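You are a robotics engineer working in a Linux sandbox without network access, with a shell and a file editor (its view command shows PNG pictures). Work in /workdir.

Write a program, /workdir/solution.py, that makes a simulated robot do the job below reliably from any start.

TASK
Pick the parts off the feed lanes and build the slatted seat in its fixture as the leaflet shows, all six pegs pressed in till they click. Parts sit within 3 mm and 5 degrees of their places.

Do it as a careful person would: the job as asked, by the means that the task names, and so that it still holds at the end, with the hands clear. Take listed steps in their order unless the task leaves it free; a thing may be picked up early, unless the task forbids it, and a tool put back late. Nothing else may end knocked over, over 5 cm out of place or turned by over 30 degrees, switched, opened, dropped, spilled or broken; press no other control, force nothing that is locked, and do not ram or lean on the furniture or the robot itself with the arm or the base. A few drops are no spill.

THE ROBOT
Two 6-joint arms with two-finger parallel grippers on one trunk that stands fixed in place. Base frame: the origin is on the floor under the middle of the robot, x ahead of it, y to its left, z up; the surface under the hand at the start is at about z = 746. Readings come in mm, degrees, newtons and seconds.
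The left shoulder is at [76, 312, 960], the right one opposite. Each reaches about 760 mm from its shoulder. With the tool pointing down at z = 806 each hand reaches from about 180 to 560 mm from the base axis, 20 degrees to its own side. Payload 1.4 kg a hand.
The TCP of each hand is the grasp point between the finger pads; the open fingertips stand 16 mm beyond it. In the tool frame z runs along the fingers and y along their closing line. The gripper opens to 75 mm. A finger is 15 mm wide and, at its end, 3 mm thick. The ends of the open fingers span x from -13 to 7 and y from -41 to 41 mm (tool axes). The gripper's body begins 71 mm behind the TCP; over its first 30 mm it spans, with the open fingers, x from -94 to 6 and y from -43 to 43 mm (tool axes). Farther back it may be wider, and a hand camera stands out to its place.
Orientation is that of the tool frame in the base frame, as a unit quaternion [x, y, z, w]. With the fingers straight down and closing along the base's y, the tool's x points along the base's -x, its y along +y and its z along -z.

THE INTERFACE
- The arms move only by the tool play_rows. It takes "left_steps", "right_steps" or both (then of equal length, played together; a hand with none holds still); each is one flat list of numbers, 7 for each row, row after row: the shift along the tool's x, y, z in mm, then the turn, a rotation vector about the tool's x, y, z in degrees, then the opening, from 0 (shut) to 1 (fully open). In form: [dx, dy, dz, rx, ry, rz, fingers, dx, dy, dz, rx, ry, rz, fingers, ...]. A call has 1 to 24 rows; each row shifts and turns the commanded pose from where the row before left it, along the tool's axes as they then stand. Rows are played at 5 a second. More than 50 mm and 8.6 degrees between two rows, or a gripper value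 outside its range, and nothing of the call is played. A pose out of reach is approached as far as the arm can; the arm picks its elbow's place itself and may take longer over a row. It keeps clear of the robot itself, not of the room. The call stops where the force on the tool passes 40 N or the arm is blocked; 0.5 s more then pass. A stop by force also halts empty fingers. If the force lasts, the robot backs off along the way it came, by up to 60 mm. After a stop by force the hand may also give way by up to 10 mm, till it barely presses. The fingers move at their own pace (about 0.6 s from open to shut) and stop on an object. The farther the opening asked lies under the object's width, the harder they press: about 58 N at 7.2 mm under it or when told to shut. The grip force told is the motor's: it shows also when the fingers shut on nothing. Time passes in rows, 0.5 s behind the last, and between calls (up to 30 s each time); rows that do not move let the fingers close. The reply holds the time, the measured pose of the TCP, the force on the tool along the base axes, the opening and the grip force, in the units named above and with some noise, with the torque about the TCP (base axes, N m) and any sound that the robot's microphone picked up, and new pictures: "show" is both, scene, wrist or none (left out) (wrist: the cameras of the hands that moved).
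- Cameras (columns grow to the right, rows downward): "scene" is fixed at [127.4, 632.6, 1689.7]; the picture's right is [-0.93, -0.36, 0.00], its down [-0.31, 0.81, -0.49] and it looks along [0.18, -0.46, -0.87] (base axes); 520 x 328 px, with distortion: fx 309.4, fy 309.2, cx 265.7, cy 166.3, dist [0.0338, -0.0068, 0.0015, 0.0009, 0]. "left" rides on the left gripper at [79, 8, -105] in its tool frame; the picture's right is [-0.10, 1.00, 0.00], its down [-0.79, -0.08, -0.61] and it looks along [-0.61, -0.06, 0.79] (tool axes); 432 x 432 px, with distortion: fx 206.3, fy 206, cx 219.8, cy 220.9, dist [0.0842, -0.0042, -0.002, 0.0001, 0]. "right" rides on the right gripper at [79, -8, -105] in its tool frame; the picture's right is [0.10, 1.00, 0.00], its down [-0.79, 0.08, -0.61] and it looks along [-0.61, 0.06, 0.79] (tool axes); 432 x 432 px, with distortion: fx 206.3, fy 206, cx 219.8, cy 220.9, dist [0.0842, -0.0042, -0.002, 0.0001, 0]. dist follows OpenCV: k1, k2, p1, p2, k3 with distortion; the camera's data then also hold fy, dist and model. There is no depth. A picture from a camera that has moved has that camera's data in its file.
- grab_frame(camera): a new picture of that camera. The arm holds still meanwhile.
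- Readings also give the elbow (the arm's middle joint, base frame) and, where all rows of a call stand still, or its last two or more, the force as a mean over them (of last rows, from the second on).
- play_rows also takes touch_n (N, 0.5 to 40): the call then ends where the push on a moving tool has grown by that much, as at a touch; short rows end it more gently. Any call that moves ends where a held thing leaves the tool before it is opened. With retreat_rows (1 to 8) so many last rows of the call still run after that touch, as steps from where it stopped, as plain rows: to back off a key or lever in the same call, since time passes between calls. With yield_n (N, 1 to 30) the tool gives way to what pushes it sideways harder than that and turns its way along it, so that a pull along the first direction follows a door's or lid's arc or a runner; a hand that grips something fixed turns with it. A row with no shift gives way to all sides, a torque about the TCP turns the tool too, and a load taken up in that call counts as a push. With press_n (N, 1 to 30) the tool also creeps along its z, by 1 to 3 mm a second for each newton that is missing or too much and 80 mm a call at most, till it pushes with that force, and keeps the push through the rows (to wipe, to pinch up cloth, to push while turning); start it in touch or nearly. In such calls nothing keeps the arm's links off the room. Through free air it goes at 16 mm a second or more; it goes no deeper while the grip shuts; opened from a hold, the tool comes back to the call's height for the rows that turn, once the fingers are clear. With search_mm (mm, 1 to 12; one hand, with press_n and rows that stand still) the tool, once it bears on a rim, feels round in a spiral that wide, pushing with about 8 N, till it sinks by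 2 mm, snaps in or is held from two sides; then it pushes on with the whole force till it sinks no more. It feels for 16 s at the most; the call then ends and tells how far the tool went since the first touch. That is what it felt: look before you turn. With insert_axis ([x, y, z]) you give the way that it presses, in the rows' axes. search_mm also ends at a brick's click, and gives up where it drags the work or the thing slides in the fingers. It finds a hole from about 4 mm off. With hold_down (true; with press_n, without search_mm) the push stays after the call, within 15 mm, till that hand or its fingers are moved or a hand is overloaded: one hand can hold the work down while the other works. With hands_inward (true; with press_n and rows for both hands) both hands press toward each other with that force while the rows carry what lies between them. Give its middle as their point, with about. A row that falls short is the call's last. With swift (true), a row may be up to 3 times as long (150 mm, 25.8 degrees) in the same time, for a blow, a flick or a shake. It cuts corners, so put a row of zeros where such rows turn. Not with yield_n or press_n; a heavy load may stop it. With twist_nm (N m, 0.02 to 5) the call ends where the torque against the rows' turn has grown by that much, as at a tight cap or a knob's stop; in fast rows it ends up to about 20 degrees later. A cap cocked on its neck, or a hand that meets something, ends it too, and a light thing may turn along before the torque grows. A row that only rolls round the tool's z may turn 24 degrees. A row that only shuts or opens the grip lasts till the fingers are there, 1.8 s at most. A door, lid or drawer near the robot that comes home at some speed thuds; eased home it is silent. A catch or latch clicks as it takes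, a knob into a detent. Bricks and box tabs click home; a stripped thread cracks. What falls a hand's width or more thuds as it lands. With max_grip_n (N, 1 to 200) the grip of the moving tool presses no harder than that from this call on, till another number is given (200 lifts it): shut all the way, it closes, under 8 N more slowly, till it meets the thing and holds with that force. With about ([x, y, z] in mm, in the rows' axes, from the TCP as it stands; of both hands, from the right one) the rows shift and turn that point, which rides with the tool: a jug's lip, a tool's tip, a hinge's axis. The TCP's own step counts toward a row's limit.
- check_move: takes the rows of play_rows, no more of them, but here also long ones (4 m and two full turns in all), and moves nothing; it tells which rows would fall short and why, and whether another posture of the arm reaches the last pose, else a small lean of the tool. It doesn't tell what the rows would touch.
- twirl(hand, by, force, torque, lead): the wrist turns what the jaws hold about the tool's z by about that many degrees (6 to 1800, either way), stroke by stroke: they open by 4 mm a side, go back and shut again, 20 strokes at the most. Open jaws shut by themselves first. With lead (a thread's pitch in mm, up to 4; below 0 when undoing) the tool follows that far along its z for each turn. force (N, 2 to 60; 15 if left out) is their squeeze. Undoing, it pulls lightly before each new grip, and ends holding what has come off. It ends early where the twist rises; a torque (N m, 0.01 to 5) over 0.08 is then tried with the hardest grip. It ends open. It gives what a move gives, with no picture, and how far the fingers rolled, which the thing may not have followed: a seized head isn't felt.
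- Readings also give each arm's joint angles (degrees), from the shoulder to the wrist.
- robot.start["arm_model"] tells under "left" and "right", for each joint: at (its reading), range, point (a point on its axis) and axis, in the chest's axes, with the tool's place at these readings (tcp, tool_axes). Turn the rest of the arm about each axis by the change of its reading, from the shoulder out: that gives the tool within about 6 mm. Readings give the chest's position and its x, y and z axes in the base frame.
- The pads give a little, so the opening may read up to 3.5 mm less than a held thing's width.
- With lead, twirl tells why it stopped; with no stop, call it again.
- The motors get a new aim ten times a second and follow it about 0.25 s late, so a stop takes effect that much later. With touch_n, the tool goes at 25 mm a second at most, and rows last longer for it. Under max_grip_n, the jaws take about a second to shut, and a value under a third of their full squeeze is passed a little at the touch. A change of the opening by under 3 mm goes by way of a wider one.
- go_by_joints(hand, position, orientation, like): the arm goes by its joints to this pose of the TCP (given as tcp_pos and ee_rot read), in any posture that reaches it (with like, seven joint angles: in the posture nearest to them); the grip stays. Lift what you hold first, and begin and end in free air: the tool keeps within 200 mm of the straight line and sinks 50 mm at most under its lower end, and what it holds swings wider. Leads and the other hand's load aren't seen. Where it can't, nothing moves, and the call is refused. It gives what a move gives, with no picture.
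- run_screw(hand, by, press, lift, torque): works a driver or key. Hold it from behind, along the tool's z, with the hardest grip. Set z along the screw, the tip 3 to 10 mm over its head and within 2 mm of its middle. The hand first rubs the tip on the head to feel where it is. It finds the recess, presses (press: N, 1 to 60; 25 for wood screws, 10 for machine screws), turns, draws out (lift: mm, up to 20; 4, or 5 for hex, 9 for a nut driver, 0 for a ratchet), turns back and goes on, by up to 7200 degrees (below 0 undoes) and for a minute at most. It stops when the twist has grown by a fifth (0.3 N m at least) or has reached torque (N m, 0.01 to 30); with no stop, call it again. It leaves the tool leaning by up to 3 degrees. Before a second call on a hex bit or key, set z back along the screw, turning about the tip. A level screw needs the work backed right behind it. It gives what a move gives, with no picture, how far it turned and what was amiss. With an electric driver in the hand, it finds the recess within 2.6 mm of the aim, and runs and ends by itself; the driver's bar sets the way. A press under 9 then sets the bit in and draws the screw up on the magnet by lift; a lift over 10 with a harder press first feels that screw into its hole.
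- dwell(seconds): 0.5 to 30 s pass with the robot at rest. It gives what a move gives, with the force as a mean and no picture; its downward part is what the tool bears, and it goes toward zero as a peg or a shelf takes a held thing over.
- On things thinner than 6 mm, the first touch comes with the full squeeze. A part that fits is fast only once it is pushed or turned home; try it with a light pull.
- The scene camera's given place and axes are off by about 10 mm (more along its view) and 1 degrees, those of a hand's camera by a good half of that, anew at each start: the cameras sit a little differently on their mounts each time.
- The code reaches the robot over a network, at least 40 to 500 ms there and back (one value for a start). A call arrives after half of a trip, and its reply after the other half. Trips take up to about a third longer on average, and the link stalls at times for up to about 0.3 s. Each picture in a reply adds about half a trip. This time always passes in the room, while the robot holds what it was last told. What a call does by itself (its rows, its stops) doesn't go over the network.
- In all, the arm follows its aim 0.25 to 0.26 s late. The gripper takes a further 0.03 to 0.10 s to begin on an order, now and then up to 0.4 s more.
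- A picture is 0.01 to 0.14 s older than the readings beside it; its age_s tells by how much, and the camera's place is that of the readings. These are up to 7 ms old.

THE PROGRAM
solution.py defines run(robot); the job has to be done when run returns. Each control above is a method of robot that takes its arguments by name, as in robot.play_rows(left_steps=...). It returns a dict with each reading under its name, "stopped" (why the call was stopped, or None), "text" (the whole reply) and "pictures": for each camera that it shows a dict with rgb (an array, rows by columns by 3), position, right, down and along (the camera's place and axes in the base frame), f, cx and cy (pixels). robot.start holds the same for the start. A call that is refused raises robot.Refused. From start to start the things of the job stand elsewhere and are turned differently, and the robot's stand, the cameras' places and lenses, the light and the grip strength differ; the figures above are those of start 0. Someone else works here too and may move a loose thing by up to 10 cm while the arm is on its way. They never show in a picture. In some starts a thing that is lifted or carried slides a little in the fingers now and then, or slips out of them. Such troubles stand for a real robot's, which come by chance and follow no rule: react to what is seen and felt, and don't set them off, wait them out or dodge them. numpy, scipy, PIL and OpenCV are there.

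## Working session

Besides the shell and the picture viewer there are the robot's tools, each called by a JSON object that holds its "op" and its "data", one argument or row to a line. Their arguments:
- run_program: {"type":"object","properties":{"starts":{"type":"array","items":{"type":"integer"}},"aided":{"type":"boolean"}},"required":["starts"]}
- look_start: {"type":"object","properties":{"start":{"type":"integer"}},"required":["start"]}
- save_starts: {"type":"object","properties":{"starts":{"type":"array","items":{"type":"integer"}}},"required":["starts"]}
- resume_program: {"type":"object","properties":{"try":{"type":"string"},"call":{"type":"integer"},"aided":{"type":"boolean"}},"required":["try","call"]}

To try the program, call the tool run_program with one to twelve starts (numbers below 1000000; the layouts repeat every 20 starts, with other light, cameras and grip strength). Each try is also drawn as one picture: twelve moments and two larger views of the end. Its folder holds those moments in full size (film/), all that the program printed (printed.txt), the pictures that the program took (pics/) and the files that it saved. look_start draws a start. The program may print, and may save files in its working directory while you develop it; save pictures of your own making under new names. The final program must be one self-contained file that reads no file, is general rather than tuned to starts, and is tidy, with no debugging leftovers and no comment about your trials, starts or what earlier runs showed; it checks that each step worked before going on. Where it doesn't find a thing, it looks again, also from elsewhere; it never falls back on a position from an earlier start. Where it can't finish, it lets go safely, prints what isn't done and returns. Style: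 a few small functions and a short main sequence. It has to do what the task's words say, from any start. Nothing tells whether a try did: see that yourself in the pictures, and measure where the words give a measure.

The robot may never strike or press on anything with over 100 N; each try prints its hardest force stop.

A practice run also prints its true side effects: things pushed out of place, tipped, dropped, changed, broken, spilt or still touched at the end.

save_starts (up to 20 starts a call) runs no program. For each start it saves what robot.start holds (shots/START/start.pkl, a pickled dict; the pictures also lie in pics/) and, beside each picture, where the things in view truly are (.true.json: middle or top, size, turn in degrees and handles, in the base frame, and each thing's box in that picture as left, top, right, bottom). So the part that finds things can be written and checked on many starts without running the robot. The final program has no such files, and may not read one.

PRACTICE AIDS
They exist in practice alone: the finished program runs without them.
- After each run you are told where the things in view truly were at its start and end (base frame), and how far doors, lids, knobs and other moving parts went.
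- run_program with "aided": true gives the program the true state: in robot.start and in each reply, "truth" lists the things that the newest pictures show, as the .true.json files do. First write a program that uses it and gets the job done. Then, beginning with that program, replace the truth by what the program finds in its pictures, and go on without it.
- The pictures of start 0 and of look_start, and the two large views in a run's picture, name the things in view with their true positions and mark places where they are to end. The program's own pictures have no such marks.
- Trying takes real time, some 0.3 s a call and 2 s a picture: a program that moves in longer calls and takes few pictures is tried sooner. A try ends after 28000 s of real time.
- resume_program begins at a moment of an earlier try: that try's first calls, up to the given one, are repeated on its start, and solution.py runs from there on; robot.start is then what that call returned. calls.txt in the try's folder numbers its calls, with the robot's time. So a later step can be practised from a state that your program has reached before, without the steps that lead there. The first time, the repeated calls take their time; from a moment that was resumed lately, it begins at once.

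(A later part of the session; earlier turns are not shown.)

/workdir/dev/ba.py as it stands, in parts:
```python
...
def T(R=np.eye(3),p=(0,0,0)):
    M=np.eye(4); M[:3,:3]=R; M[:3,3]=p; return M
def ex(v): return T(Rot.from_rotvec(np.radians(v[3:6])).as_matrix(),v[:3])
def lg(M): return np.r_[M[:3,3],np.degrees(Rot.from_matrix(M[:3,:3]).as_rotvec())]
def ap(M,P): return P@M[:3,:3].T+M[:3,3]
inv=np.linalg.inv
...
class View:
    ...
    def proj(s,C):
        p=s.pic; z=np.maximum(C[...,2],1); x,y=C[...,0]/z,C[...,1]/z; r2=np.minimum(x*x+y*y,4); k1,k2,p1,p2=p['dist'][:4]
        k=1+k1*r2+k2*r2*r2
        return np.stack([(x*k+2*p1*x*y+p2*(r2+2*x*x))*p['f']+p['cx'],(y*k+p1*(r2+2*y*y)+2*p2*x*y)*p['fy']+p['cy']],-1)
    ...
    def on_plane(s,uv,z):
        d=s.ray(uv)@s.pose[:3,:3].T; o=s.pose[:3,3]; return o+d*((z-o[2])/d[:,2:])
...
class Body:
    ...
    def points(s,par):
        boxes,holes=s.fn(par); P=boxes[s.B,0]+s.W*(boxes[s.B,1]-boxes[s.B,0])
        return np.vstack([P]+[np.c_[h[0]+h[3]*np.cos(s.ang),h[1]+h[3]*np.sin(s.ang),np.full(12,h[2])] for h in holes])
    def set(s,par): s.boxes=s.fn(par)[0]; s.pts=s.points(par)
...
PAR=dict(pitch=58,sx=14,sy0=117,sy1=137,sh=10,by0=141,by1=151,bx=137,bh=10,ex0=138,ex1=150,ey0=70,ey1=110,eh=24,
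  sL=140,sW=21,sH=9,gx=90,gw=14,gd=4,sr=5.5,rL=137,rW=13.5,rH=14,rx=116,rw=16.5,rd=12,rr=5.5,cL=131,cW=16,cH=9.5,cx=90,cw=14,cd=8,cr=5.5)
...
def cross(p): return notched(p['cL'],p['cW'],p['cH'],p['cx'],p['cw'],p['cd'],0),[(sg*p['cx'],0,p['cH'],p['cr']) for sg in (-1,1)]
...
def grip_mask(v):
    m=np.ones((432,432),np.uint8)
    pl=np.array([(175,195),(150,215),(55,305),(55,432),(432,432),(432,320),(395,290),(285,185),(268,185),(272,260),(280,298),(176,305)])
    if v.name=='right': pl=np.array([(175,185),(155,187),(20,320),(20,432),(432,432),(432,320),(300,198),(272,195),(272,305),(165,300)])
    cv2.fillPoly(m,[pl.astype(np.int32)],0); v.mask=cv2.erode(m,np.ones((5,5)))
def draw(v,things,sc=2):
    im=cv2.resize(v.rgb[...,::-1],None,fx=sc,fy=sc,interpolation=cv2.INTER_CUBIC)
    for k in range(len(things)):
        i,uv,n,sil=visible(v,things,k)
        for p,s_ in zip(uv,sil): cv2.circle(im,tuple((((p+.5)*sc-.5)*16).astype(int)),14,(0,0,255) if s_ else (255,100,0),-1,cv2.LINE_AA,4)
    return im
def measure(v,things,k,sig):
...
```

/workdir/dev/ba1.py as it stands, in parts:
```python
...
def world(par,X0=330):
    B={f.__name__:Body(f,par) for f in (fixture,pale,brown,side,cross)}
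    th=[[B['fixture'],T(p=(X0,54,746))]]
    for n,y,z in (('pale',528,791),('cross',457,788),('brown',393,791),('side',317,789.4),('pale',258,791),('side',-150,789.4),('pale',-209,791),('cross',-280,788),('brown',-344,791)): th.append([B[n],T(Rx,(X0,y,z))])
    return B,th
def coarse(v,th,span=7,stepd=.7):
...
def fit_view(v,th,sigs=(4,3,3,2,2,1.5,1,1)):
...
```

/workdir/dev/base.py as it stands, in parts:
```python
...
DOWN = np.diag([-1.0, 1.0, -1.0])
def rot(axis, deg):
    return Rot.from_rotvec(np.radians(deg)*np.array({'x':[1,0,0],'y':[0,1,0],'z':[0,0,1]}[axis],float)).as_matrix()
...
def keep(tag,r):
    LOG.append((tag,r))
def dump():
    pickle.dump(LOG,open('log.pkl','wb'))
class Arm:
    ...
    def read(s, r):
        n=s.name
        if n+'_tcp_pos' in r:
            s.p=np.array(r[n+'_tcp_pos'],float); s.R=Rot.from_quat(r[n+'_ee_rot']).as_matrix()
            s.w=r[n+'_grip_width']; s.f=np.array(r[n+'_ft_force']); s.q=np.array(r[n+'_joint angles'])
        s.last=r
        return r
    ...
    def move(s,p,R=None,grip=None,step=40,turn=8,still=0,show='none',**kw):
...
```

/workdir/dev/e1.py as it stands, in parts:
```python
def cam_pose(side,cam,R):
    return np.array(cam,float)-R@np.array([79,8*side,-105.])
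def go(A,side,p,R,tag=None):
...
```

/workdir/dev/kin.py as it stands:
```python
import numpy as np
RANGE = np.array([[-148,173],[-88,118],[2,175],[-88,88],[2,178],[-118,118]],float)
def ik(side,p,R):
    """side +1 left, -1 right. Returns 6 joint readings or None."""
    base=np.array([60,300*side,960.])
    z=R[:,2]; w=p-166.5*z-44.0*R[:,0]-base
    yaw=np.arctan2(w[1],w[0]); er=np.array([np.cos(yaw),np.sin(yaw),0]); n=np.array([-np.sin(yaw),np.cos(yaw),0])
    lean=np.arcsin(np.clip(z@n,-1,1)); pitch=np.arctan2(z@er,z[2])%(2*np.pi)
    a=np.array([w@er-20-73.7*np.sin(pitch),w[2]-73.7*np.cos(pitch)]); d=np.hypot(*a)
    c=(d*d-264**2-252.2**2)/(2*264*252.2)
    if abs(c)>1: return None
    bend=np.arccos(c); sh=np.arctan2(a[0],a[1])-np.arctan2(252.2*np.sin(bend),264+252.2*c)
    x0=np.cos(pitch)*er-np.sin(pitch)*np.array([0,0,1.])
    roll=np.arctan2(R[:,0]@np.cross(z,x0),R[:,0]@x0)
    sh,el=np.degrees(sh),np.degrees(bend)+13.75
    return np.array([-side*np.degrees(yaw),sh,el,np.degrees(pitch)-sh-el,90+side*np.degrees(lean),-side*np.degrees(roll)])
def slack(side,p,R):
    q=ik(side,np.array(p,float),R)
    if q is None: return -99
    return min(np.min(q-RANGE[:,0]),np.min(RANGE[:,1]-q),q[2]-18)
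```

View /workdir/v/a.png

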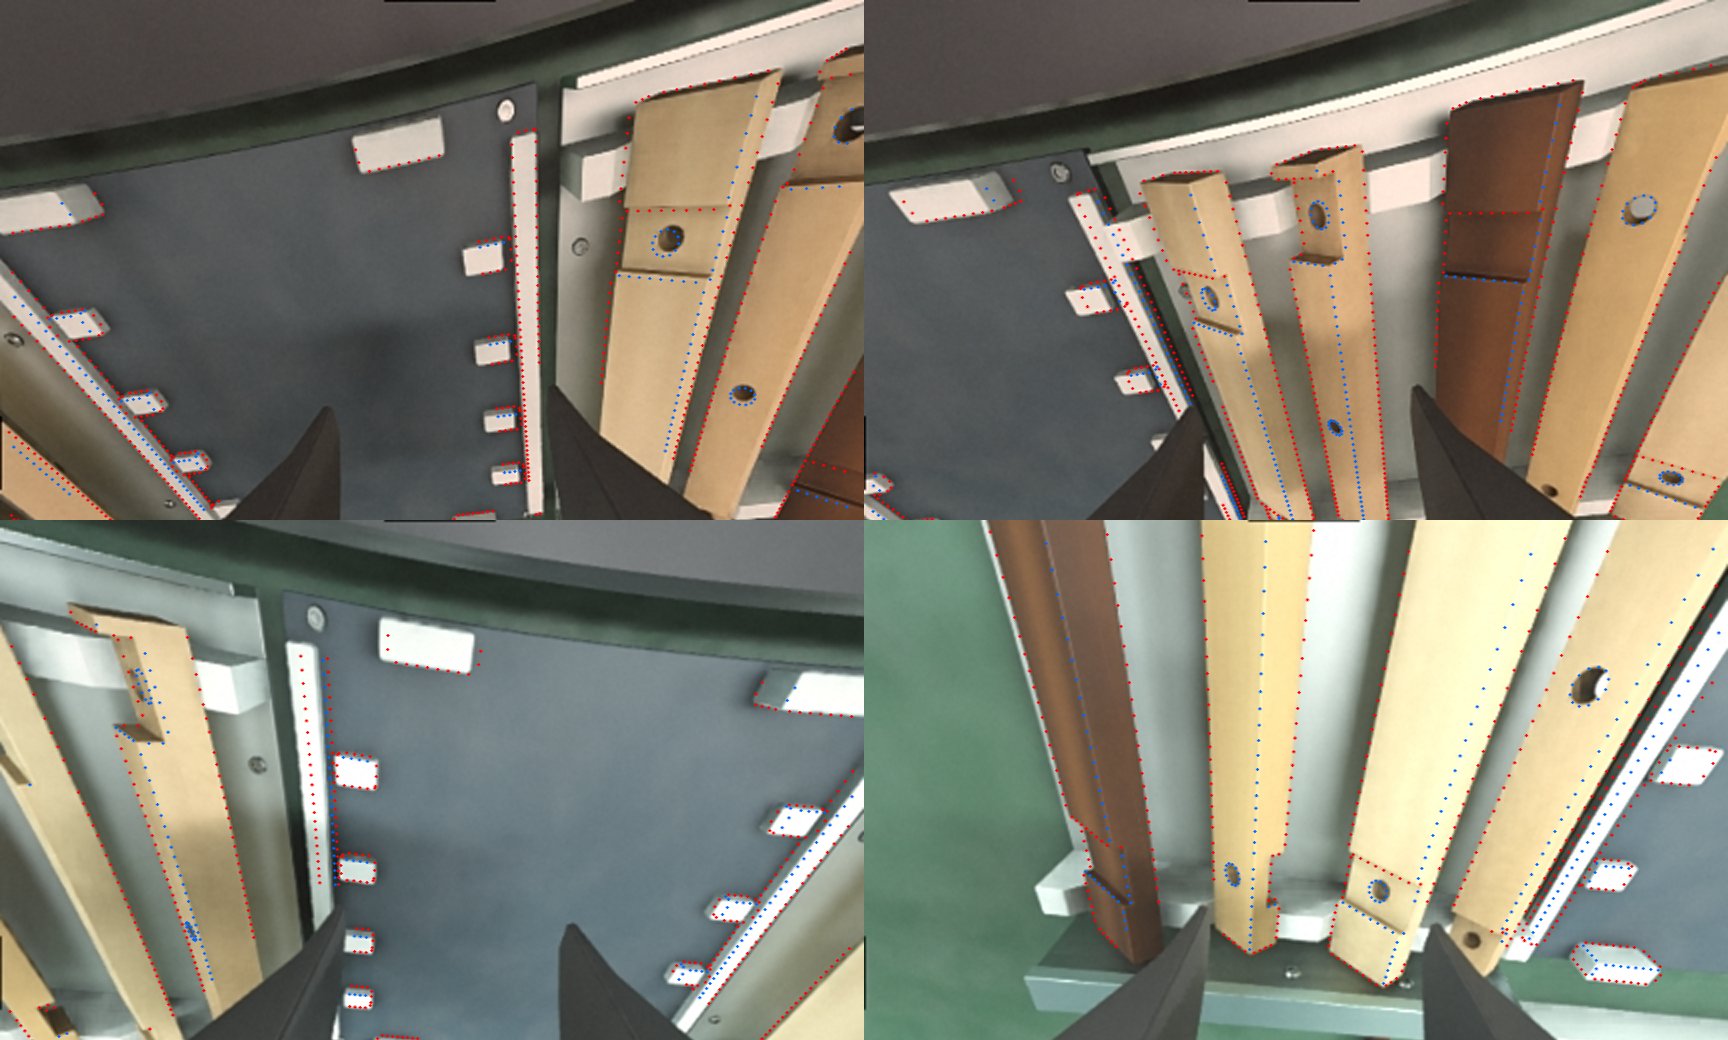

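```bash
cd /workdir/dev; cat > ba2.py <<'E'
from ba1 import *
np.set_printoptions(suppress=True,linewidth=160)
def bundle(V,th,par,free,sigs,prior_w):
    p0=dict(par); M0=[t[1].copy() for t in th]; nv,no=len(V),len(th); n=6*nv+6*no+len(free)
    for sig in sigs:
        H=np.zeros((n,n)); g=np.zeros(n); allr=[]
        dP={}
        for b in {id(t[0]):t[0] for t in th}.values():
            b.set(par); dP[id(b)]={f:(b.points({**par,f:par[f]+.01})-b.pts) for f in free}
        for vi,v in enumerate(V):
            for k,(b,M) in enumerate(th):
                i,Z,N,W=measure(v,th,k,sig)
                if not len(i): continue
                f=lambda C,O,P:((v.proj(ap(inv(C)@O,P))-Z)*N).sum(1)
                P=b.pts[i]; r=f(v.pose,M,P); cols=[];J=[]
                for j,e in enumerate(np.eye(6)*.01):
                    cols+=[6*vi+j,6*nv+6*k+j]; J+=[f(v.pose@ex(e),M,P)-r,f(v.pose,M@ex(e),P)-r]
                for j,fn in enumerate(free):
                    d=dP[id(b)][fn][i]
                    if d.any(): cols.append(6*nv+6*no+j); J.append(f(v.pose,M,P+d)-r)
                J=np.array(J).T/.01; w=W/(1+(r/(sig*.5))**2)
                H[np.ix_(cols,cols)]+=J.T@(J*w[:,None]); g[cols]+=J.T@(w*r); allr.append(r)
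        for k in range(no):
            sl=slice(6*nv+6*k,6*nv+6*k+6); H[sl,sl]+=np.diag(prior_w[k]); g[sl]+=prior_w[k]*lg(inv(M0[k])@th[k][1])
        x=-np.linalg.solve(H+np.eye(n)*.02,g)
        for vi,v in enumerate(V): v.pose=v.pose@ex(x[6*vi:6*vi+6])
        for k in range(no): th[k][1]=th[k][1]@ex(x[6*nv+6*k:6*nv+6*k+6])
        for j,f in enumerate(free): par[f]+=x[6*nv+6*no+j]
    print('median',np.median(abs(np.concatenate(allr))))
if __name__=='__main__':
    L=pickle.load(open('/workdir/runs/004_start0/log.pkl','rb'))[4:]
    V=[View(r,list(r['pictures'])[0]) for t,r in L]
    par=dict(PAR); B,th=world(par); th[0][1][1,3]=50
    for v in V: grip_mask(v); coarse(v,th); fit_view(v,th)
    pw=[np.array([.1,.1,.1,1e4,1e4,1])]+[np.array([100,20,20,5,1e3,1e3])]*9
    bundle(V,th,par,list(par),[3,3,2,2,2,1.5,1.5,1,1,1,1,.8,.8,.8],pw)
    print({k:round(float(x),2) for k,x in par.items()})
    for b,M in th: print(b.fn.__name__,lg(M).round(2))
    for j,v in enumerate(V): print(j,v.name,(v.pose[:3,3]-v.read[:3,3]).round(1),lg(v.pose@inv(v.read))[3:].round(1))
    pickle.dump(([v.pose for v in V],par,[M for b,M in th]),open('/workdir/dev/poses.pkl','wb'))
    cv2.imwrite('/workdir/v/a.png',np.vstack([np.hstack([draw(V[i],th)[:520] for i in k]) for k in ((10,7),(26,22))]))
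E
time python3 ba2.py
```

```text
median 0.12744294056417954
{'pitch': 57.77, 'sx': 13.95, 'sy0': 112.56, 'sy1': 133.28, 'sh': 8.0, 'by0': 140.7, 'by1': 152.34, 'bx': 135.89, 'bh': 7.72, 'ex0': 137.51, 'ex1': 149.95, 'ey0': 70.31, 'ey1': 109.4, 'eh': 22.94, 'sL': 139.55, 'sW': 20.76, 'sH': 8.74, 'gx': 89.81, 'gw': 14.12, 'gd': 5.0, 'sr': 5.31, 'rL': 136.83, 'rW': 13.53, 'rH': 14.11, 'rx': 115.83, 'rw': 16.26, 'rd': 10.01, 'rr': 5.02, 'cL': 130.63, 'cW': 15.75, 'cH': 9.36, 'cx': 89.83, 'cw': 14.01, 'cd': 9.0, 'cr': 5.28}
fixture [330.17  50.01 750.64  -0.    -0.    -0.02]
pale [329.98 528.17 791.09  45.26  -0.01  -0.01]
cross [329.98 456.74 787.91  45.42   0.    -0.01]
brown [330.   393.1  791.03  45.34  -0.    -0.01]
side [330.07 316.88 789.25  45.1   -0.    -0.  ]
pale [329.94 258.18 791.24  45.11   0.     0.01]
side [ 330.06 -150.25  789.28   45.15   -0.     -0.02]
pale [ 329.94 -208.86  791.12   45.19    0.     -0.  ]
cross [ 329.99 -280.21  788.02   45.02    0.      0.  ]
brown [ 330.04 -343.75  790.83   45.25   -0.      0.  ]
0 left [-4.4 10.1  0.2] [ 1.6 -2.2 -4.6]
1 left [-4.3  9.8 -1.2] [ 0.5 -2.5 -4.7]
2 left [-4.9 10.6 -1.5] [ 0.1 -2.5 -4.5]
3 left [-5.2  9.4  0.4] [ 1.4 -2.3 -4.3]
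4 left [-3.9  8.3 -1. ] [ 0.2 -2.6 -4.7]
5 left [-4.6  9.1 -0.6] [-0.1 -2.5 -4.5]
6 left [-4.2  7.6  0.8] [ 0.9 -2.2 -4.4]
7 left [-4.   7.3 -0.6] [-0.3 -2.4 -4.4]
8 left [-4.1  8.4 -0.4] [-0.3 -2.3 -4.4]
9 left [-5.1  5.1  0.6] [ 0.5 -1.8 -4.4]
10 left [-4.9  5.3 -0.7] [-0.7 -2.  -4.4]
11 left [-4.8  5.  -0.6] [-0.5 -2.  -4.7]
12 left [-4.8  5.  -0.1] [ 0.2 -1.4 -4.5]
13 left [-4.5  5.3 -1.2] [-0.9 -1.5 -4.5]
14 left [-4.7  5.1 -0.9] [-0.6 -1.8 -4.6]
15 right [ 0.9 -8.7  0.4] [-0.1 -0.9  1.2]
16 right [ 2.  -7.8 -0.6] [ 0.2 -1.1  1.5]
17 right [ 1.7 -8.6 -0.4] [ 0.2 -0.9  1.2]
18 right [ 0.9 -7.9  0.7] [-0.  -0.9  1.2]
19 right [ 1.9 -7.6 -0.7] [ 0.1 -1.1  1.2]
20 right [ 1.2 -7.  -0.7] [ 0.1 -1.1  1.4]
21 right [ 0.5 -6.3 -0.1] [-0.2 -0.9  1.2]
22 right [ 1.5 -6.3 -1.7] [-0.  -1.   1.1]
23 right [ 0.5 -5.9 -1.2] [-0.2 -1.   1.3]
24 right [ 0.6 -5.6 -1.2] [-0.3 -0.6  1.3]
25 right [ 1.4 -5.8 -3. ] [-0.1 -0.9  1.1]
26 right [ 0.5 -5.5 -2.5] [-0.1 -0.9  1.4]
real	0m16.249s
user	0m15.908s
sys	0m0.523s
```

View /workdir/v/a.png

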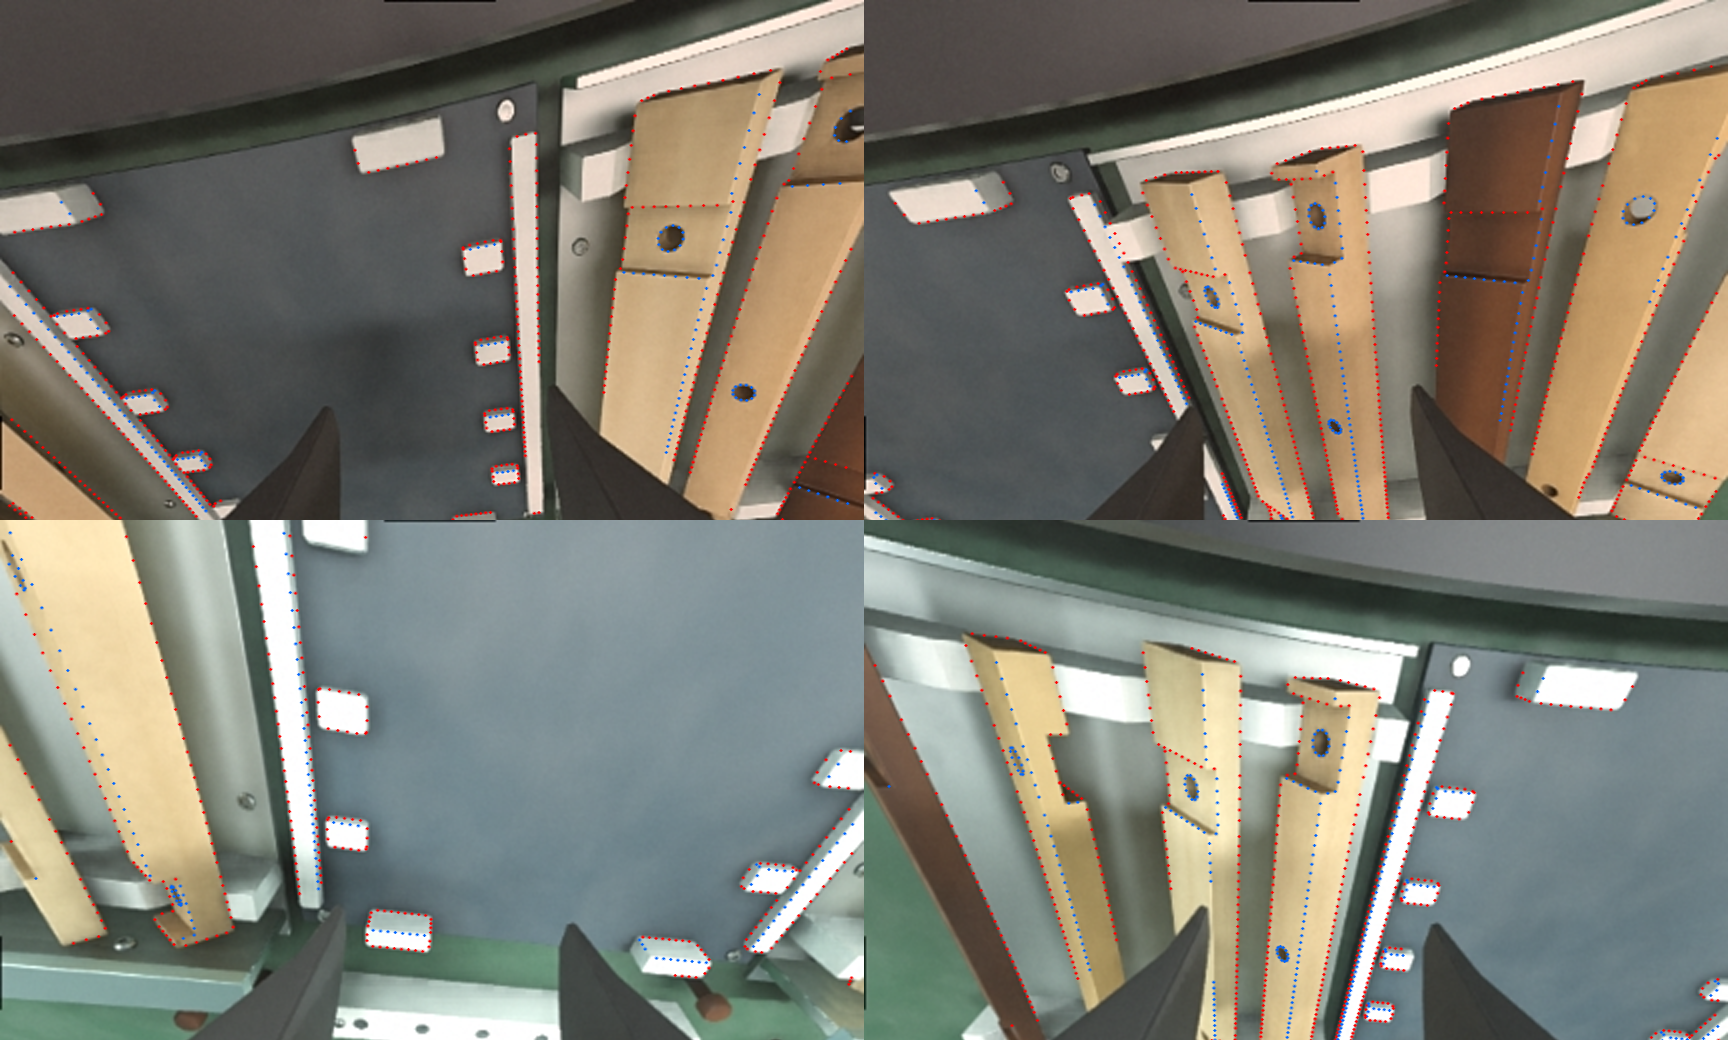

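```bash
cd /workdir/dev; cat > jm.py <<'E'
from ba import *
from scipy.optimize import least_squares
np.set_printoptions(suppress=True,linewidth=160)
def R_(ax,a): return T(Rot.from_rotvec(np.radians(a)*np.array(ax,float)).as_matrix())
def frames(side,q):
    F=[T(p=(60,300*side,960))@R_((0,0,-side),q[0])]
    F.append(F[-1]@T(p=(20,0,0))@R_((0,1,0),q[1]))
    F.append(F[-1]@T(p=(0,0,264))@R_((0,1,0),q[2]))
    F.append(F[-1]@T(p=(-60,0,245))@R_((0,1,0),q[3]))
    F.append(F[-1]@T(p=(0,0,73.7))@R_((-side,0,0),q[4]-90))
    F.append(F[-1]@R_((0,0,-side),q[5]))
    F.append(F[-1]@T(p=(44,0,166.5)))
    return F
def axes(side): return np.array([(0,0,-side),(0,1,0),(0,1,0),(0,1,0),(-side,0,0),(0,0,-side)],float)
def grav(side,q,load=None):
    F=frames(side,q); A=axes(side); out=[]
    ms=[(1,(0,0,130),1.3),(2,(-50,0,120),.9),(3,(0,0,40),.4),(4,(0,0,20),.35),(5,(8,0,70),.7)]
    for j in range(6):
        a=F[j][:3,:3]@A[j]
        out.append(sum(a@np.cross(ap(F[k],np.array(c,float))-F[j][:3,3],[0,0,-9.81e-3*m]) for k,c,m in ms if k>=j))
    return np.array(out)
if __name__=='__main__':
    from kin import ik
    L=pickle.load(open('/workdir/runs/004_start0/log.pkl','rb'))[4:]
    V=[View(r,list(r['pictures'])[0]) for t,r in L]
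    for v,p in zip(V,pickle.load(open('poses.pkl','rb'))[0]): v.pose=p
    for name,side in (('left',1),('right',-1)):
        W=[v for v in V if v.name==name]
        print(np.array([lg(inv(frames(side,v.q)[-1])@v.tool) for v in W]).round(1)[:3])
        mount=inv(W[0].tool)@W[0].read; print(mount.round(3)); print(np.array([lg(inv(mount)@inv(v.tool)@v.read) for v in W]).std(0).round(2))
        def res(x,show=0):
            r=[]
            for v in W:
                q=v.q+x[:6]+x[12:18]*grav(side,v.q)
                r.append(lg(inv(frames(side,q)[-1]@mount@ex(x[6:12]))@v.pose))
            r=np.array(r)
            if show: print(r.round(2))
            return np.r_[(r/[.4,.4,.4,.1,.1,.1]).ravel(),x/np.r_[[2]*6,[3]*3,[.4]*3,[.3,.3,.3,1,1,1]]]
        s=least_squares(res,np.zeros(18)); print(s.x.reshape(3,6).round(2)); res(s.x,1)
E
python3 jm.py
```

```text
[[-0.4  0.4 -0.1 -0.  -0.1  0. ]
 [-0.  -0.   0.2 -0.1 -0.1 -0.1]
 [-0.2 -0.4  0.1  0.1  0.  -0. ]]
[[  -0.098   -0.788   -0.608   79.163]
 [   0.995   -0.077   -0.06     8.216]
 [   0.001   -0.611    0.792 -104.821]
 [   0.       0.       0.       1.   ]]
[0.16 0.26 0.12 0.06 0.04 0.04]
[[-0.13 -0.1   2.24 -0.53 -0.58 -4.43]
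 [-3.21 -6.73 -5.22 -1.23  0.14  0.47]
 [ 0.    0.04 -0.64  1.56  2.35  0.  ]]
[[ 0.46  0.66 -0.26 -0.08 -0.12  0.15]
 [-0.08  0.21  0.88 -0.03 -0.07  0.11]
 [ 0.56 -0.23 -0.42 -0.06 -0.08 -0.1 ]
 [ 0.3  -0.14 -1.17 -0.08  0.17 -0.04]
 [-0.42  0.14  0.51 -0.03 -0.1   0.08]
 [ 0.39  0.37 -1.02 -0.12 -0.03 -0.09]
 [ 0.31  0.29 -0.28 -0.07  0.01 -0.06]
 [-0.01 -0.04  0.14  0.04  0.03 -0.07]
 [ 0.66  0.52 -0.93 -0.02  0.07 -0.17]
 [-0.52 -0.19 -0.31 -0.05  0.12 -0.03]
 [-0.13 -0.63  0.79 -0.04  0.08  0.05]
 [-1.59 -0.11 -0.39  0.07 -0.    0.16]
 [ 0.14 -0.39  0.42  0.21 -0.01 -0.04]
 [ 0.65 -0.53  1.86  0.08  0.01 -0.04]
 [-0.77 -0.04  0.1   0.1  -0.06  0.13]]
[[ 0.1  0.3  0.3 -0.   0.  -0.1]
 [-0.4  0.2 -0.1 -0.1 -0.1 -0.1]
 [ 0.3  0.1  0.6 -0.   0.1  0. ]]
[[   0.096   -0.788   -0.609   79.955]
 [   0.995    0.076    0.059   -7.186]
 [   0.      -0.611    0.791 -104.407]
 [   0.       0.       0.       1.   ]]
[0.15 0.18 0.19 0.03 0.04 0.05]
[[ 0.07  0.29  0.38 -0.05 -0.01 -1.37]
 [-4.53 -1.2  -0.14 -0.99 -0.12  0.06]
 [ 0.    0.03 -0.18  0.93  1.69  0.01]]
[[-0.76 -0.25 -0.61 -0.12  0.06  0.08]
 [ 0.01  0.13  0.73 -0.13  0.25 -0.14]
 [-0.91  0.65 -0.83  0.1   0.11  0.18]
 [-0.62  0.11 -0.5  -0.08  0.1   0.12]
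 [-0.67 -0.34  0.74 -0.03 -0.07  0.08]
 [ 0.1   0.41 -1.07 -0.09  0.1  -0.17]
 [ 0.21 -0.39 -0.55 -0.06 -0.1   0.07]
 [-0.17 -0.41  0.98  0.   -0.13 -0.01]
 [ 1.07  0.04 -0.8   0.   -0.11 -0.28]
 [ 0.66  0.2   0.4   0.15 -0.05  0.05]
 [ 0.32 -0.46  1.75  0.11 -0.14  0.09]
 [ 0.67  0.29 -0.23  0.1  -0.02 -0.06]]
```

```bash
cd /workdir/dev; cat > ob.py <<'E'
from ba2 import *
L=pickle.load(open('/workdir/runs/004_start0/log.pkl','rb'))[4:]
V=[View(r,list(r['pictures'])[0]) for t,r in L]
for v,p in zip(V,pickle.load(open('poses.pkl','rb'))[0]): v.pose=p; grip_mask(v)
def ortho_img(v,z,x0,x1,y0,y1,res):
    X,Y=np.meshgrid(np.arange(x1,x0,-res),np.arange(y1,y0,-res),indexing='ij')
    uv=v.px(np.stack([X,Y,X*0+z],-1)).astype('f4')
    return cv2.remap(v.rgb[...,::-1].copy(),uv[...,0],uv[...,1],cv2.INTER_CUBIC)
def tri(obs):
    A=np.zeros((3,3));b=np.zeros(3)
    for i,uv in obs:
        d=V[i].pose[:3,:3]@V[i].ray([uv])[0]; d/=np.linalg.norm(d); M=np.eye(3)-np.outer(d,d); A+=M; b+=M@V[i].pose[:3,3]
    return np.linalg.solve(A,b).round(1)
if __name__=='__main__':
    ims=[]
    for i in (11,14,9,26,23,21):
        im=cv2.resize(V[i].rgb[170:290,:,::-1],None,fx=4,fy=4,interpolation=cv2.INTER_CUBIC)
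        for x in range(0,432,20): cv2.putText(im,str(x),(x*4,12),0,.4,(0,255,255)); cv2.line(im,(x*4,0),(x*4,5),(0,255,255))
        for y in range(180,290,20): cv2.putText(im,str(y),(8,(y-170)*4+4),0,.4,(0,255,255)); cv2.line(im,(0,(y-170)*4),(6,(y-170)*4),(0,255,255))
        ims.append(im)
    cv2.imwrite('/workdir/v/a.png',np.vstack([ims[k] for k in (0,2,3,4)]))
E
python3 ob.py
```

```text
(no output)
```

View /workdir/v/a.png

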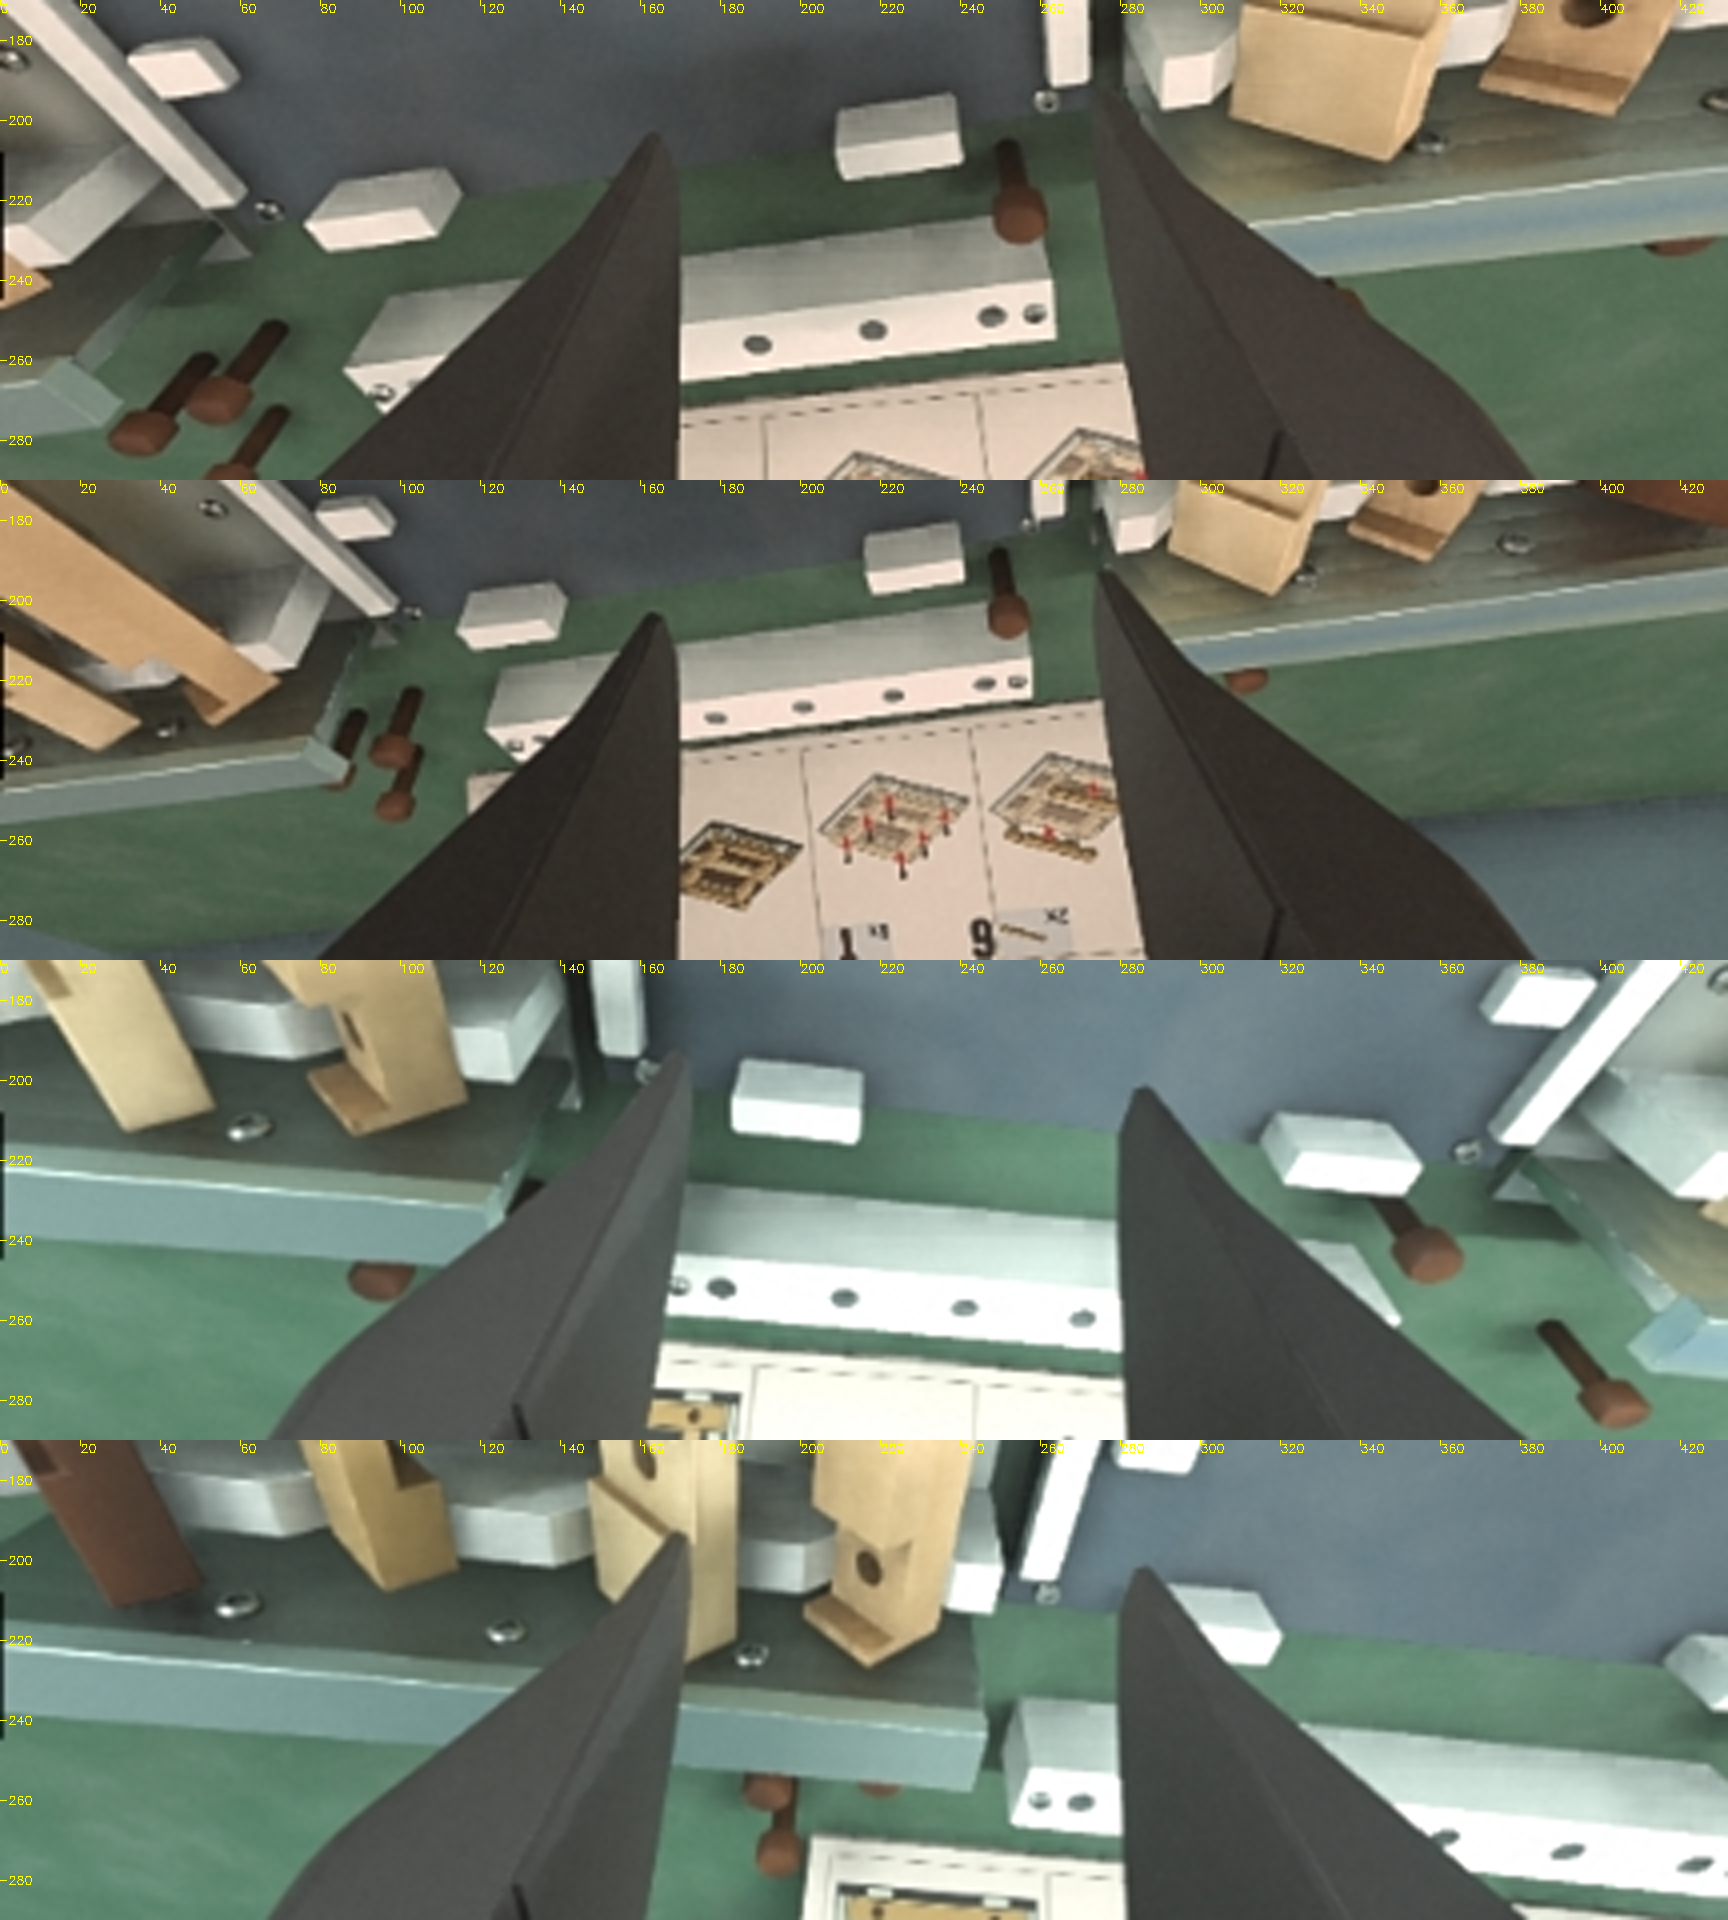

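```bash
cd /workdir/dev; cat > t.py <<'E'
from ob import *
print('rack far +y',tri([(11,(263.7,254.5)),(9,(258,224.2))]),'near +y',tri([(11,(263,240)),(9,(257.5,214.5))]),'near -y',tri([(11,(86.2,262.5)),(9,(121.5,232.7)),(23,(253.5,252))]))
print('hole',tri([(11,(248,249)),(9,(246.2,221))]), V[11].on_plane([(248,249),(218,252.5),(189.5,256)],770).round(1))
print('wall in',tri([(9,(77.5,234.5)),(23,(246,239.5))]),'out',tri([(11,(30.5,271)),(9,(87.5,241)),(23,(243,257.5))]))
print('left wall',V[26].on_plane([(407.5,267),(419,254)],820).round(1))
print('leaflet',V[23].on_plane([(201,269)],740).round(1),V[11].on_plane([(200,269.5)],740).round(1))
print('beam',tri([(11,(290.5,197)),(9,(279.5,188))]),tri([(26,(127.5,200.5)),(23,(248.5,213))]))
E
python3 t.py
cat > e2.py <<'E'
def run(robot):
    L,Rr=Arm(robot,'left'),Arm(robot,'right')
    go(Rr,-1,[280,-380,980],DOWN)
    go(L,1,[380,200,900],DOWN)
    go(L,1,[380,100,830],DOWN)
    for g in (1,.75,.5,.25,.1,0):
        keep('grip',L.move(L.cp,grip=g,still=5,show='wrist'))
    for ax in range(3):
        for sg in (1,-1):
            for i in range(10):
                keep('step',L.move(L.cp+np.eye(3)[ax]*sg*.7))
    for i in range(3): keep('dwell',L.read(robot.dwell(seconds=1))); print(L.p)
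    go(L,1,[380,100,775],DOWN,'press')
    for i in range(9): keep('press',L.move(L.cp-[0,0,3],still=3,show='wrist')); print(L.last['text'].split('right_tcp')[0].split('elbow')[1])
    L.cp,L.cR=L.p.copy(),L.R.copy()
    go(L,1,[380,100,830],DOWN)
    go(L,1,[400,60,860],DOWN)
    for Rv,c in ((rot('z',40)@rot('y',-45)@DOWN,[230,-130,900]),(rot('z',75)@rot('y',-45)@DOWN,[360,-190,900])):
        go(Rr,-1,cam_pose(-1,c,Rv),Rv,'see')
        keep('see',robot.grab_frame(camera='left'))
    L.move(L.cp,grip=1,still=4); keep('see',robot.grab_frame(camera='right'))
    go(L,1,[400,60,860],rot('z',60)@DOWN,'see'); keep('see',robot.grab_frame(camera='right'))
    dump()
E
sed -n '1,/A.cp,A.cR=A.p.copy/p' e1.py > go.py
cat base.py kin.py go.py e2.py > ../solution.py
```

```text
rack far +y [564.4 184.7 779.9] near +y [534.7 185.1 778.3] near -y [540.  -88.8 774.3]
hole [547.  162.7 781. ] [[559.3 162.7 770. ]
 [559.2 115.6 770. ]
 [559.4  69.5 770. ]]
wall in [ 477.6 -116.   813.8] out [ 500.6 -114.9  815.4]
left wall [[492.7 207.9 820. ]
 [470.4 204.5 820. ]]
leaflet [[ 634.4 -163.   740. ]] [[635.5  66.  740. ]]
beam [456.9 216.6 792.3] [ 455.8 -115.8  793.6]
```

{"op": "run_program", "data": {
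  "starts": [1],
  "aided": true
}}

```text
start 1: the program ran to its end; ended at 99 s after 92 calls; force stops 0; side effects: none; picture: runs/005_start1/film.png
truly, at the start (base frame, mm): pale seat slat middle [380.0, 528.0, 791.0], turned 0.0 degrees; brown seat slat middle [380.0, 393.0, 791.0], turned 0.0 degrees; pale seat slat middle [380.0, -209.0, 791.0], turned 0.0 degrees; brown seat slat middle [380.0, -344.0, 791.0], turned 0.0 degrees; pale seat slat middle [380.0, 258.0, 791.0], turned 0.0 degrees; square side rail middle [380.0, 317.0, 789.0], turned 0.0 degrees; square side rail middle [380.0, -150.0, 789.0], turned 0.0 degrees; flat cross rail middle [380.0, 457.0, 788.0], turned 0.0 degrees; flat cross rail middle [380.0, -280.0, 788.0], turned 0.0 degrees; brown peg middle [624.0, 262.0, 762.0], turned 38.0 degrees; brown peg middle [592.0, -143.0, 762.0], turned 34.0 degrees; brown peg middle [648.0, 6.0, 762.0], turned -39.0 degrees; brown peg middle [581.0, 251.0, 762.0], turned 68.0 degrees; brown peg middle [547.0, -12.0, 762.0], turned 31.0 degrees; brown peg middle [547.0, 68.0, 762.0], turned -145.0 degrees
truly, at the end (base frame, mm): pale seat slat middle [380.0, 528.0, 791.0], turned 0.0 degrees; brown seat slat middle [380.0, 393.0, 791.0], turned 0.0 degrees; pale seat slat middle [380.0, -209.0, 791.0], turned 0.0 degrees; brown seat slat middle [380.0, -344.0, 791.0], turned 0.0 degrees; pale seat slat middle [380.0, 258.0, 791.0], turned 0.0 degrees; square side rail middle [380.0, 317.0, 789.0], turned 0.0 degrees; square side rail middle [380.0, -150.0, 789.0], turned 0.0 degrees; flat cross rail middle [380.0, 457.0, 788.0], turned 0.0 degrees; flat cross rail middle [380.0, -280.0, 788.0], turned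 0.0 degrees; brown peg middle [624.0, 262.0, 762.0], turned 38.0 degrees; brown peg middle [592.0, -143.0, 762.0], turned 34.0 degrees; brown peg middle [648.0, 6.0, 762.0], turned -39.0 degrees; brown peg middle [581.0, 251.0, 762.0], turned 68.0 degrees; brown peg middle [547.0, -12.0, 762.0], turned 31.0 degrees; brown peg middle [547.0, 68.0, 762.0], turned -145.0 degrees; leaflet middle [774.0, 50.0, 873.0], turned -90.0 degrees
t cmd [380. 100. 830.] err [0.6 0.4 2.3] [-0.2 -0.1 -0.1] f [0.  0.3 0.2] q [28.6 37.8  0.  88.4 53.7 89.9 28.5] t 66.3
[380.6 100.6 832.3]
[380.6 100.6 832.3]
[380.6 100.6 832.3]
left cmd [380. 100. 775.] err [ 1.2 -0.2  2.8] [-0.5 -0.3 -0.1] f [-0.3  0.   0.2] q [28.7 43.2  0.  92.6 43.7 89.9 28.6] t 72.7
left cmd [380. 100. 772.] err [ 1.2 -0.3  3.2] [-0.3 -0.3 -0.1] f [-0.1 -0.3  0.1] q [28.7 43.6  0.  92.7 43.3 89.9 28.6] t 74.2
: [237.0, 203.1, 1150.9]

left cmd [380. 100. 769.] err [1.5 0.2 2.4] [-0.3 -0.2 -0.1] f [ 0.4 -0.1  0.3] q [28.7 44.1  0.  92.7 42.8 89.9 28.6] t 75.7
: [239.1, 202.0, 1149.9]

left cmd [380. 100. 766.] err [ 1.5 -0.6  2.1] [-0.3 -0.2 -0.2] f [0.4 0.8 1.1] q [28.7 44.6  0.  92.7 42.3 89.9 28.6] t 77.1
: [240.0, 201.2, 1148.0]

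left cmd [380. 100. 763.] err [ 0.8 -0.2  3.4] [-0.3 -0.2 -0.1] f [-1.  -0.7  2.8] q [28.7 44.7  0.  93.  42.  89.9 28.6] t 78.6
: [240.0, 201.2, 1148.0]

left cmd [380. 100. 760.] err [ 0.7 -0.4  6.2] [-0.3 -0.2 -0.2] f [0.3 0.4 2.5] q [28.7 44.7  0.  93.  41.9 89.9 28.6] t 80.1
: [240.0, 201.2, 1148.0]

left cmd [380. 100. 757.] err [ 0.6 -0.7  9. ] [-0.3 -0.2 -0.2] f [-0.4  1.   5.4] q [28.8 44.7  0.  93.  41.9 89.9 28.6] t 81.6
: [240.0, 200.9, 1147.1]

left cmd [380. 100. 754.] err [ 0.8 -0.2 11.9] [-0.3 -0.2 -0.1] f [-1.2  0.4  5.8] q [28.7 44.8  0.  93.  41.9 89.9 28.6] t 83.0
: [240.9, 201.0, 1147.0]

left cmd [380. 100. 751.] err [ 1.  -0.3 14.5] [-0.3 -0.2 -0.1] f [-1.2  1.6  6.8] q [28.7 44.8  0.  93.  41.8 89.9 28.6] t 84.5
: [240.9, 201.0, 1147.0]

left cmd [380. 100. 748.] err [ 0.9 -0.4 17.2] [-0.3 -0.2 -0.1] f [-1.8  2.2  8.8] q [28.7 44.8  0.  93.  41.8 89.9 28.6] t 86.0
: [240.9, 201.0, 1147.0]

left cmd [380. 100. 830.] err [ -1.1   1.6 -20.7] [ 0.5  0.5 -0.1] f [ 0.  -0.1 -0.1] q [28.8 40.2  0.  90.  50.4 90.2 28.6] t 87.5
left cmd [400.  60. 860.] err [ -0.3   0.5 -17.6] [ 0.2  0.1 -0.2] f [-0.5  0.6 -0.4] q [32.  45.6  0.  72.4 62.2 90.2 31.9] t 89.0
right cmd [324.5 -40.2 881.6] err [-0.6 -1.4  3.8] [ 0.5 -0.1 -0.2] f [ 0.1 -0.5  0.5] q [ 45.6  -0.3   0.  137.3  -2.3  93.9   4.3] t 91.8
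right cmd [385.9 -62.3 881.6] err [-1.1 -0.  -0.1] [-0.2 -0.3 -0.5] f [-0.8 -0.5 -0.1] q [ 27.2  12.8   0.  120.9  12.1  58.9 -37.7] t 94.0
left cmd [400.  60. 860.] err [  0.2   0.5 -17.2] [ 0.3  0.3 -0.1] f [-1.2  0.8 -0.9] q [32.  46.   0.  71.7 62.8 90.1 31.9] t 96.3
left cmd [400.  60. 860.] err [ -2.1   0.  -19.4] [ 0.6  0.5 -0.2] f [1.5 0.1 0.4] q [29.4 37.3  0.  87.1 56.4 90.3 89.2] t 99.0
```

```bash
cd /workdir; python3 - <<'E'
import pickle,cv2,numpy as np
np.set_printoptions(suppress=True,linewidth=200)
L=pickle.load(open('/workdir/runs/005_start1/log.pkl','rb'))
S=np.array([r['left_tcp_pos'] for t,r in L if t=='step'])-[380,100,830]
for k in range(3): print(S[k*20:k*20+20].T.round(1))
print([r['left_grip_width'] for t,r in L if t=='grip'])
ims=[list(r['pictures'].values())[0]['rgb'][...,::-1] for t,r in L if t=='see']
print(len(ims)); print([k for k in L[-1][1]])
g=[r['pictures']['left']['rgb'][...,::-1] for t,r in L if t=='grip']
cv2.imwrite('v/a.png',cv2.resize(np.vstack([np.hstack([ims[i] for i in (0,4,6)]),np.hstack([g[i] for i in (0,2,5)])]),None,fx=1.5,fy=1.5,interpolation=cv2.INTER_CUBIC))
E
```

```text
[[ 0.2  1.1  1.1  3.1  3.1  4.3  4.   4.9  5.   5.8  6.2  6.   6.   4.7  4.7  2.4  2.1  1.2  0.8 -0.3]
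 [ 1.1  0.3  0.3  0.   0.  -0.1 -0.5 -0.6 -0.6 -1.1 -1.  -1.  -1.  -0.5 -0.4  0.6  0.6  0.3  0.8  1.3]
 [ 0.5  0.4  0.4  0.8  0.8  1.1  0.9  1.1  1.1  0.9  1.1  0.9  0.9  0.2  0.2 -1.6 -1.8 -1.2 -2.3 -1.7]]
[[-0.3 -0.3 -0.5 -0.7 -1.2 -1.1 -1.1 -1.1 -1.  -1.2 -1.  -1.2 -1.4 -1.5 -1.  -1.1 -1.2 -0.5 -0.7 -1. ]
 [ 1.1  1.8  1.6  2.3  3.   3.1  4.1  5.5  5.4  5.7  6.3  6.   5.4  4.6  5.1  4.6  4.3  3.4  3.   2.1]
 [-1.9 -1.7 -1.7 -2.2 -1.8 -1.9 -1.4 -2.4 -2.3 -1.9 -1.8 -1.8 -1.8 -1.8 -1.8 -1.8 -1.8 -1.1 -0.7 -0.7]]
[[ 0.  -0.4  0.   0.9  0.5 -0.2 -0.2 -0.7 -1.1 -1.1 -1.1 -0.7 -0.9 -0.7 -0.1 -0.6 -0.1 -0.1  0.4  0.6]
 [ 1.3  1.5  1.3  0.7  0.9  1.4  1.4  0.9  1.   1.   1.   1.3  1.   1.2  1.9  1.   1.   1.   0.9  0.4]
 [ 0.2  0.4  1.4  2.2  2.4  2.7  2.7  3.4  3.5  3.6  3.6  3.4  3.5  3.4  2.9  3.2  3.   3.1  2.5  2.3]]
[75.1, 56.0, 38.0, 19.1, 7.9, 0.0]
7
['stopped', 'text', 'taken', 'truth', 'pictures']
```

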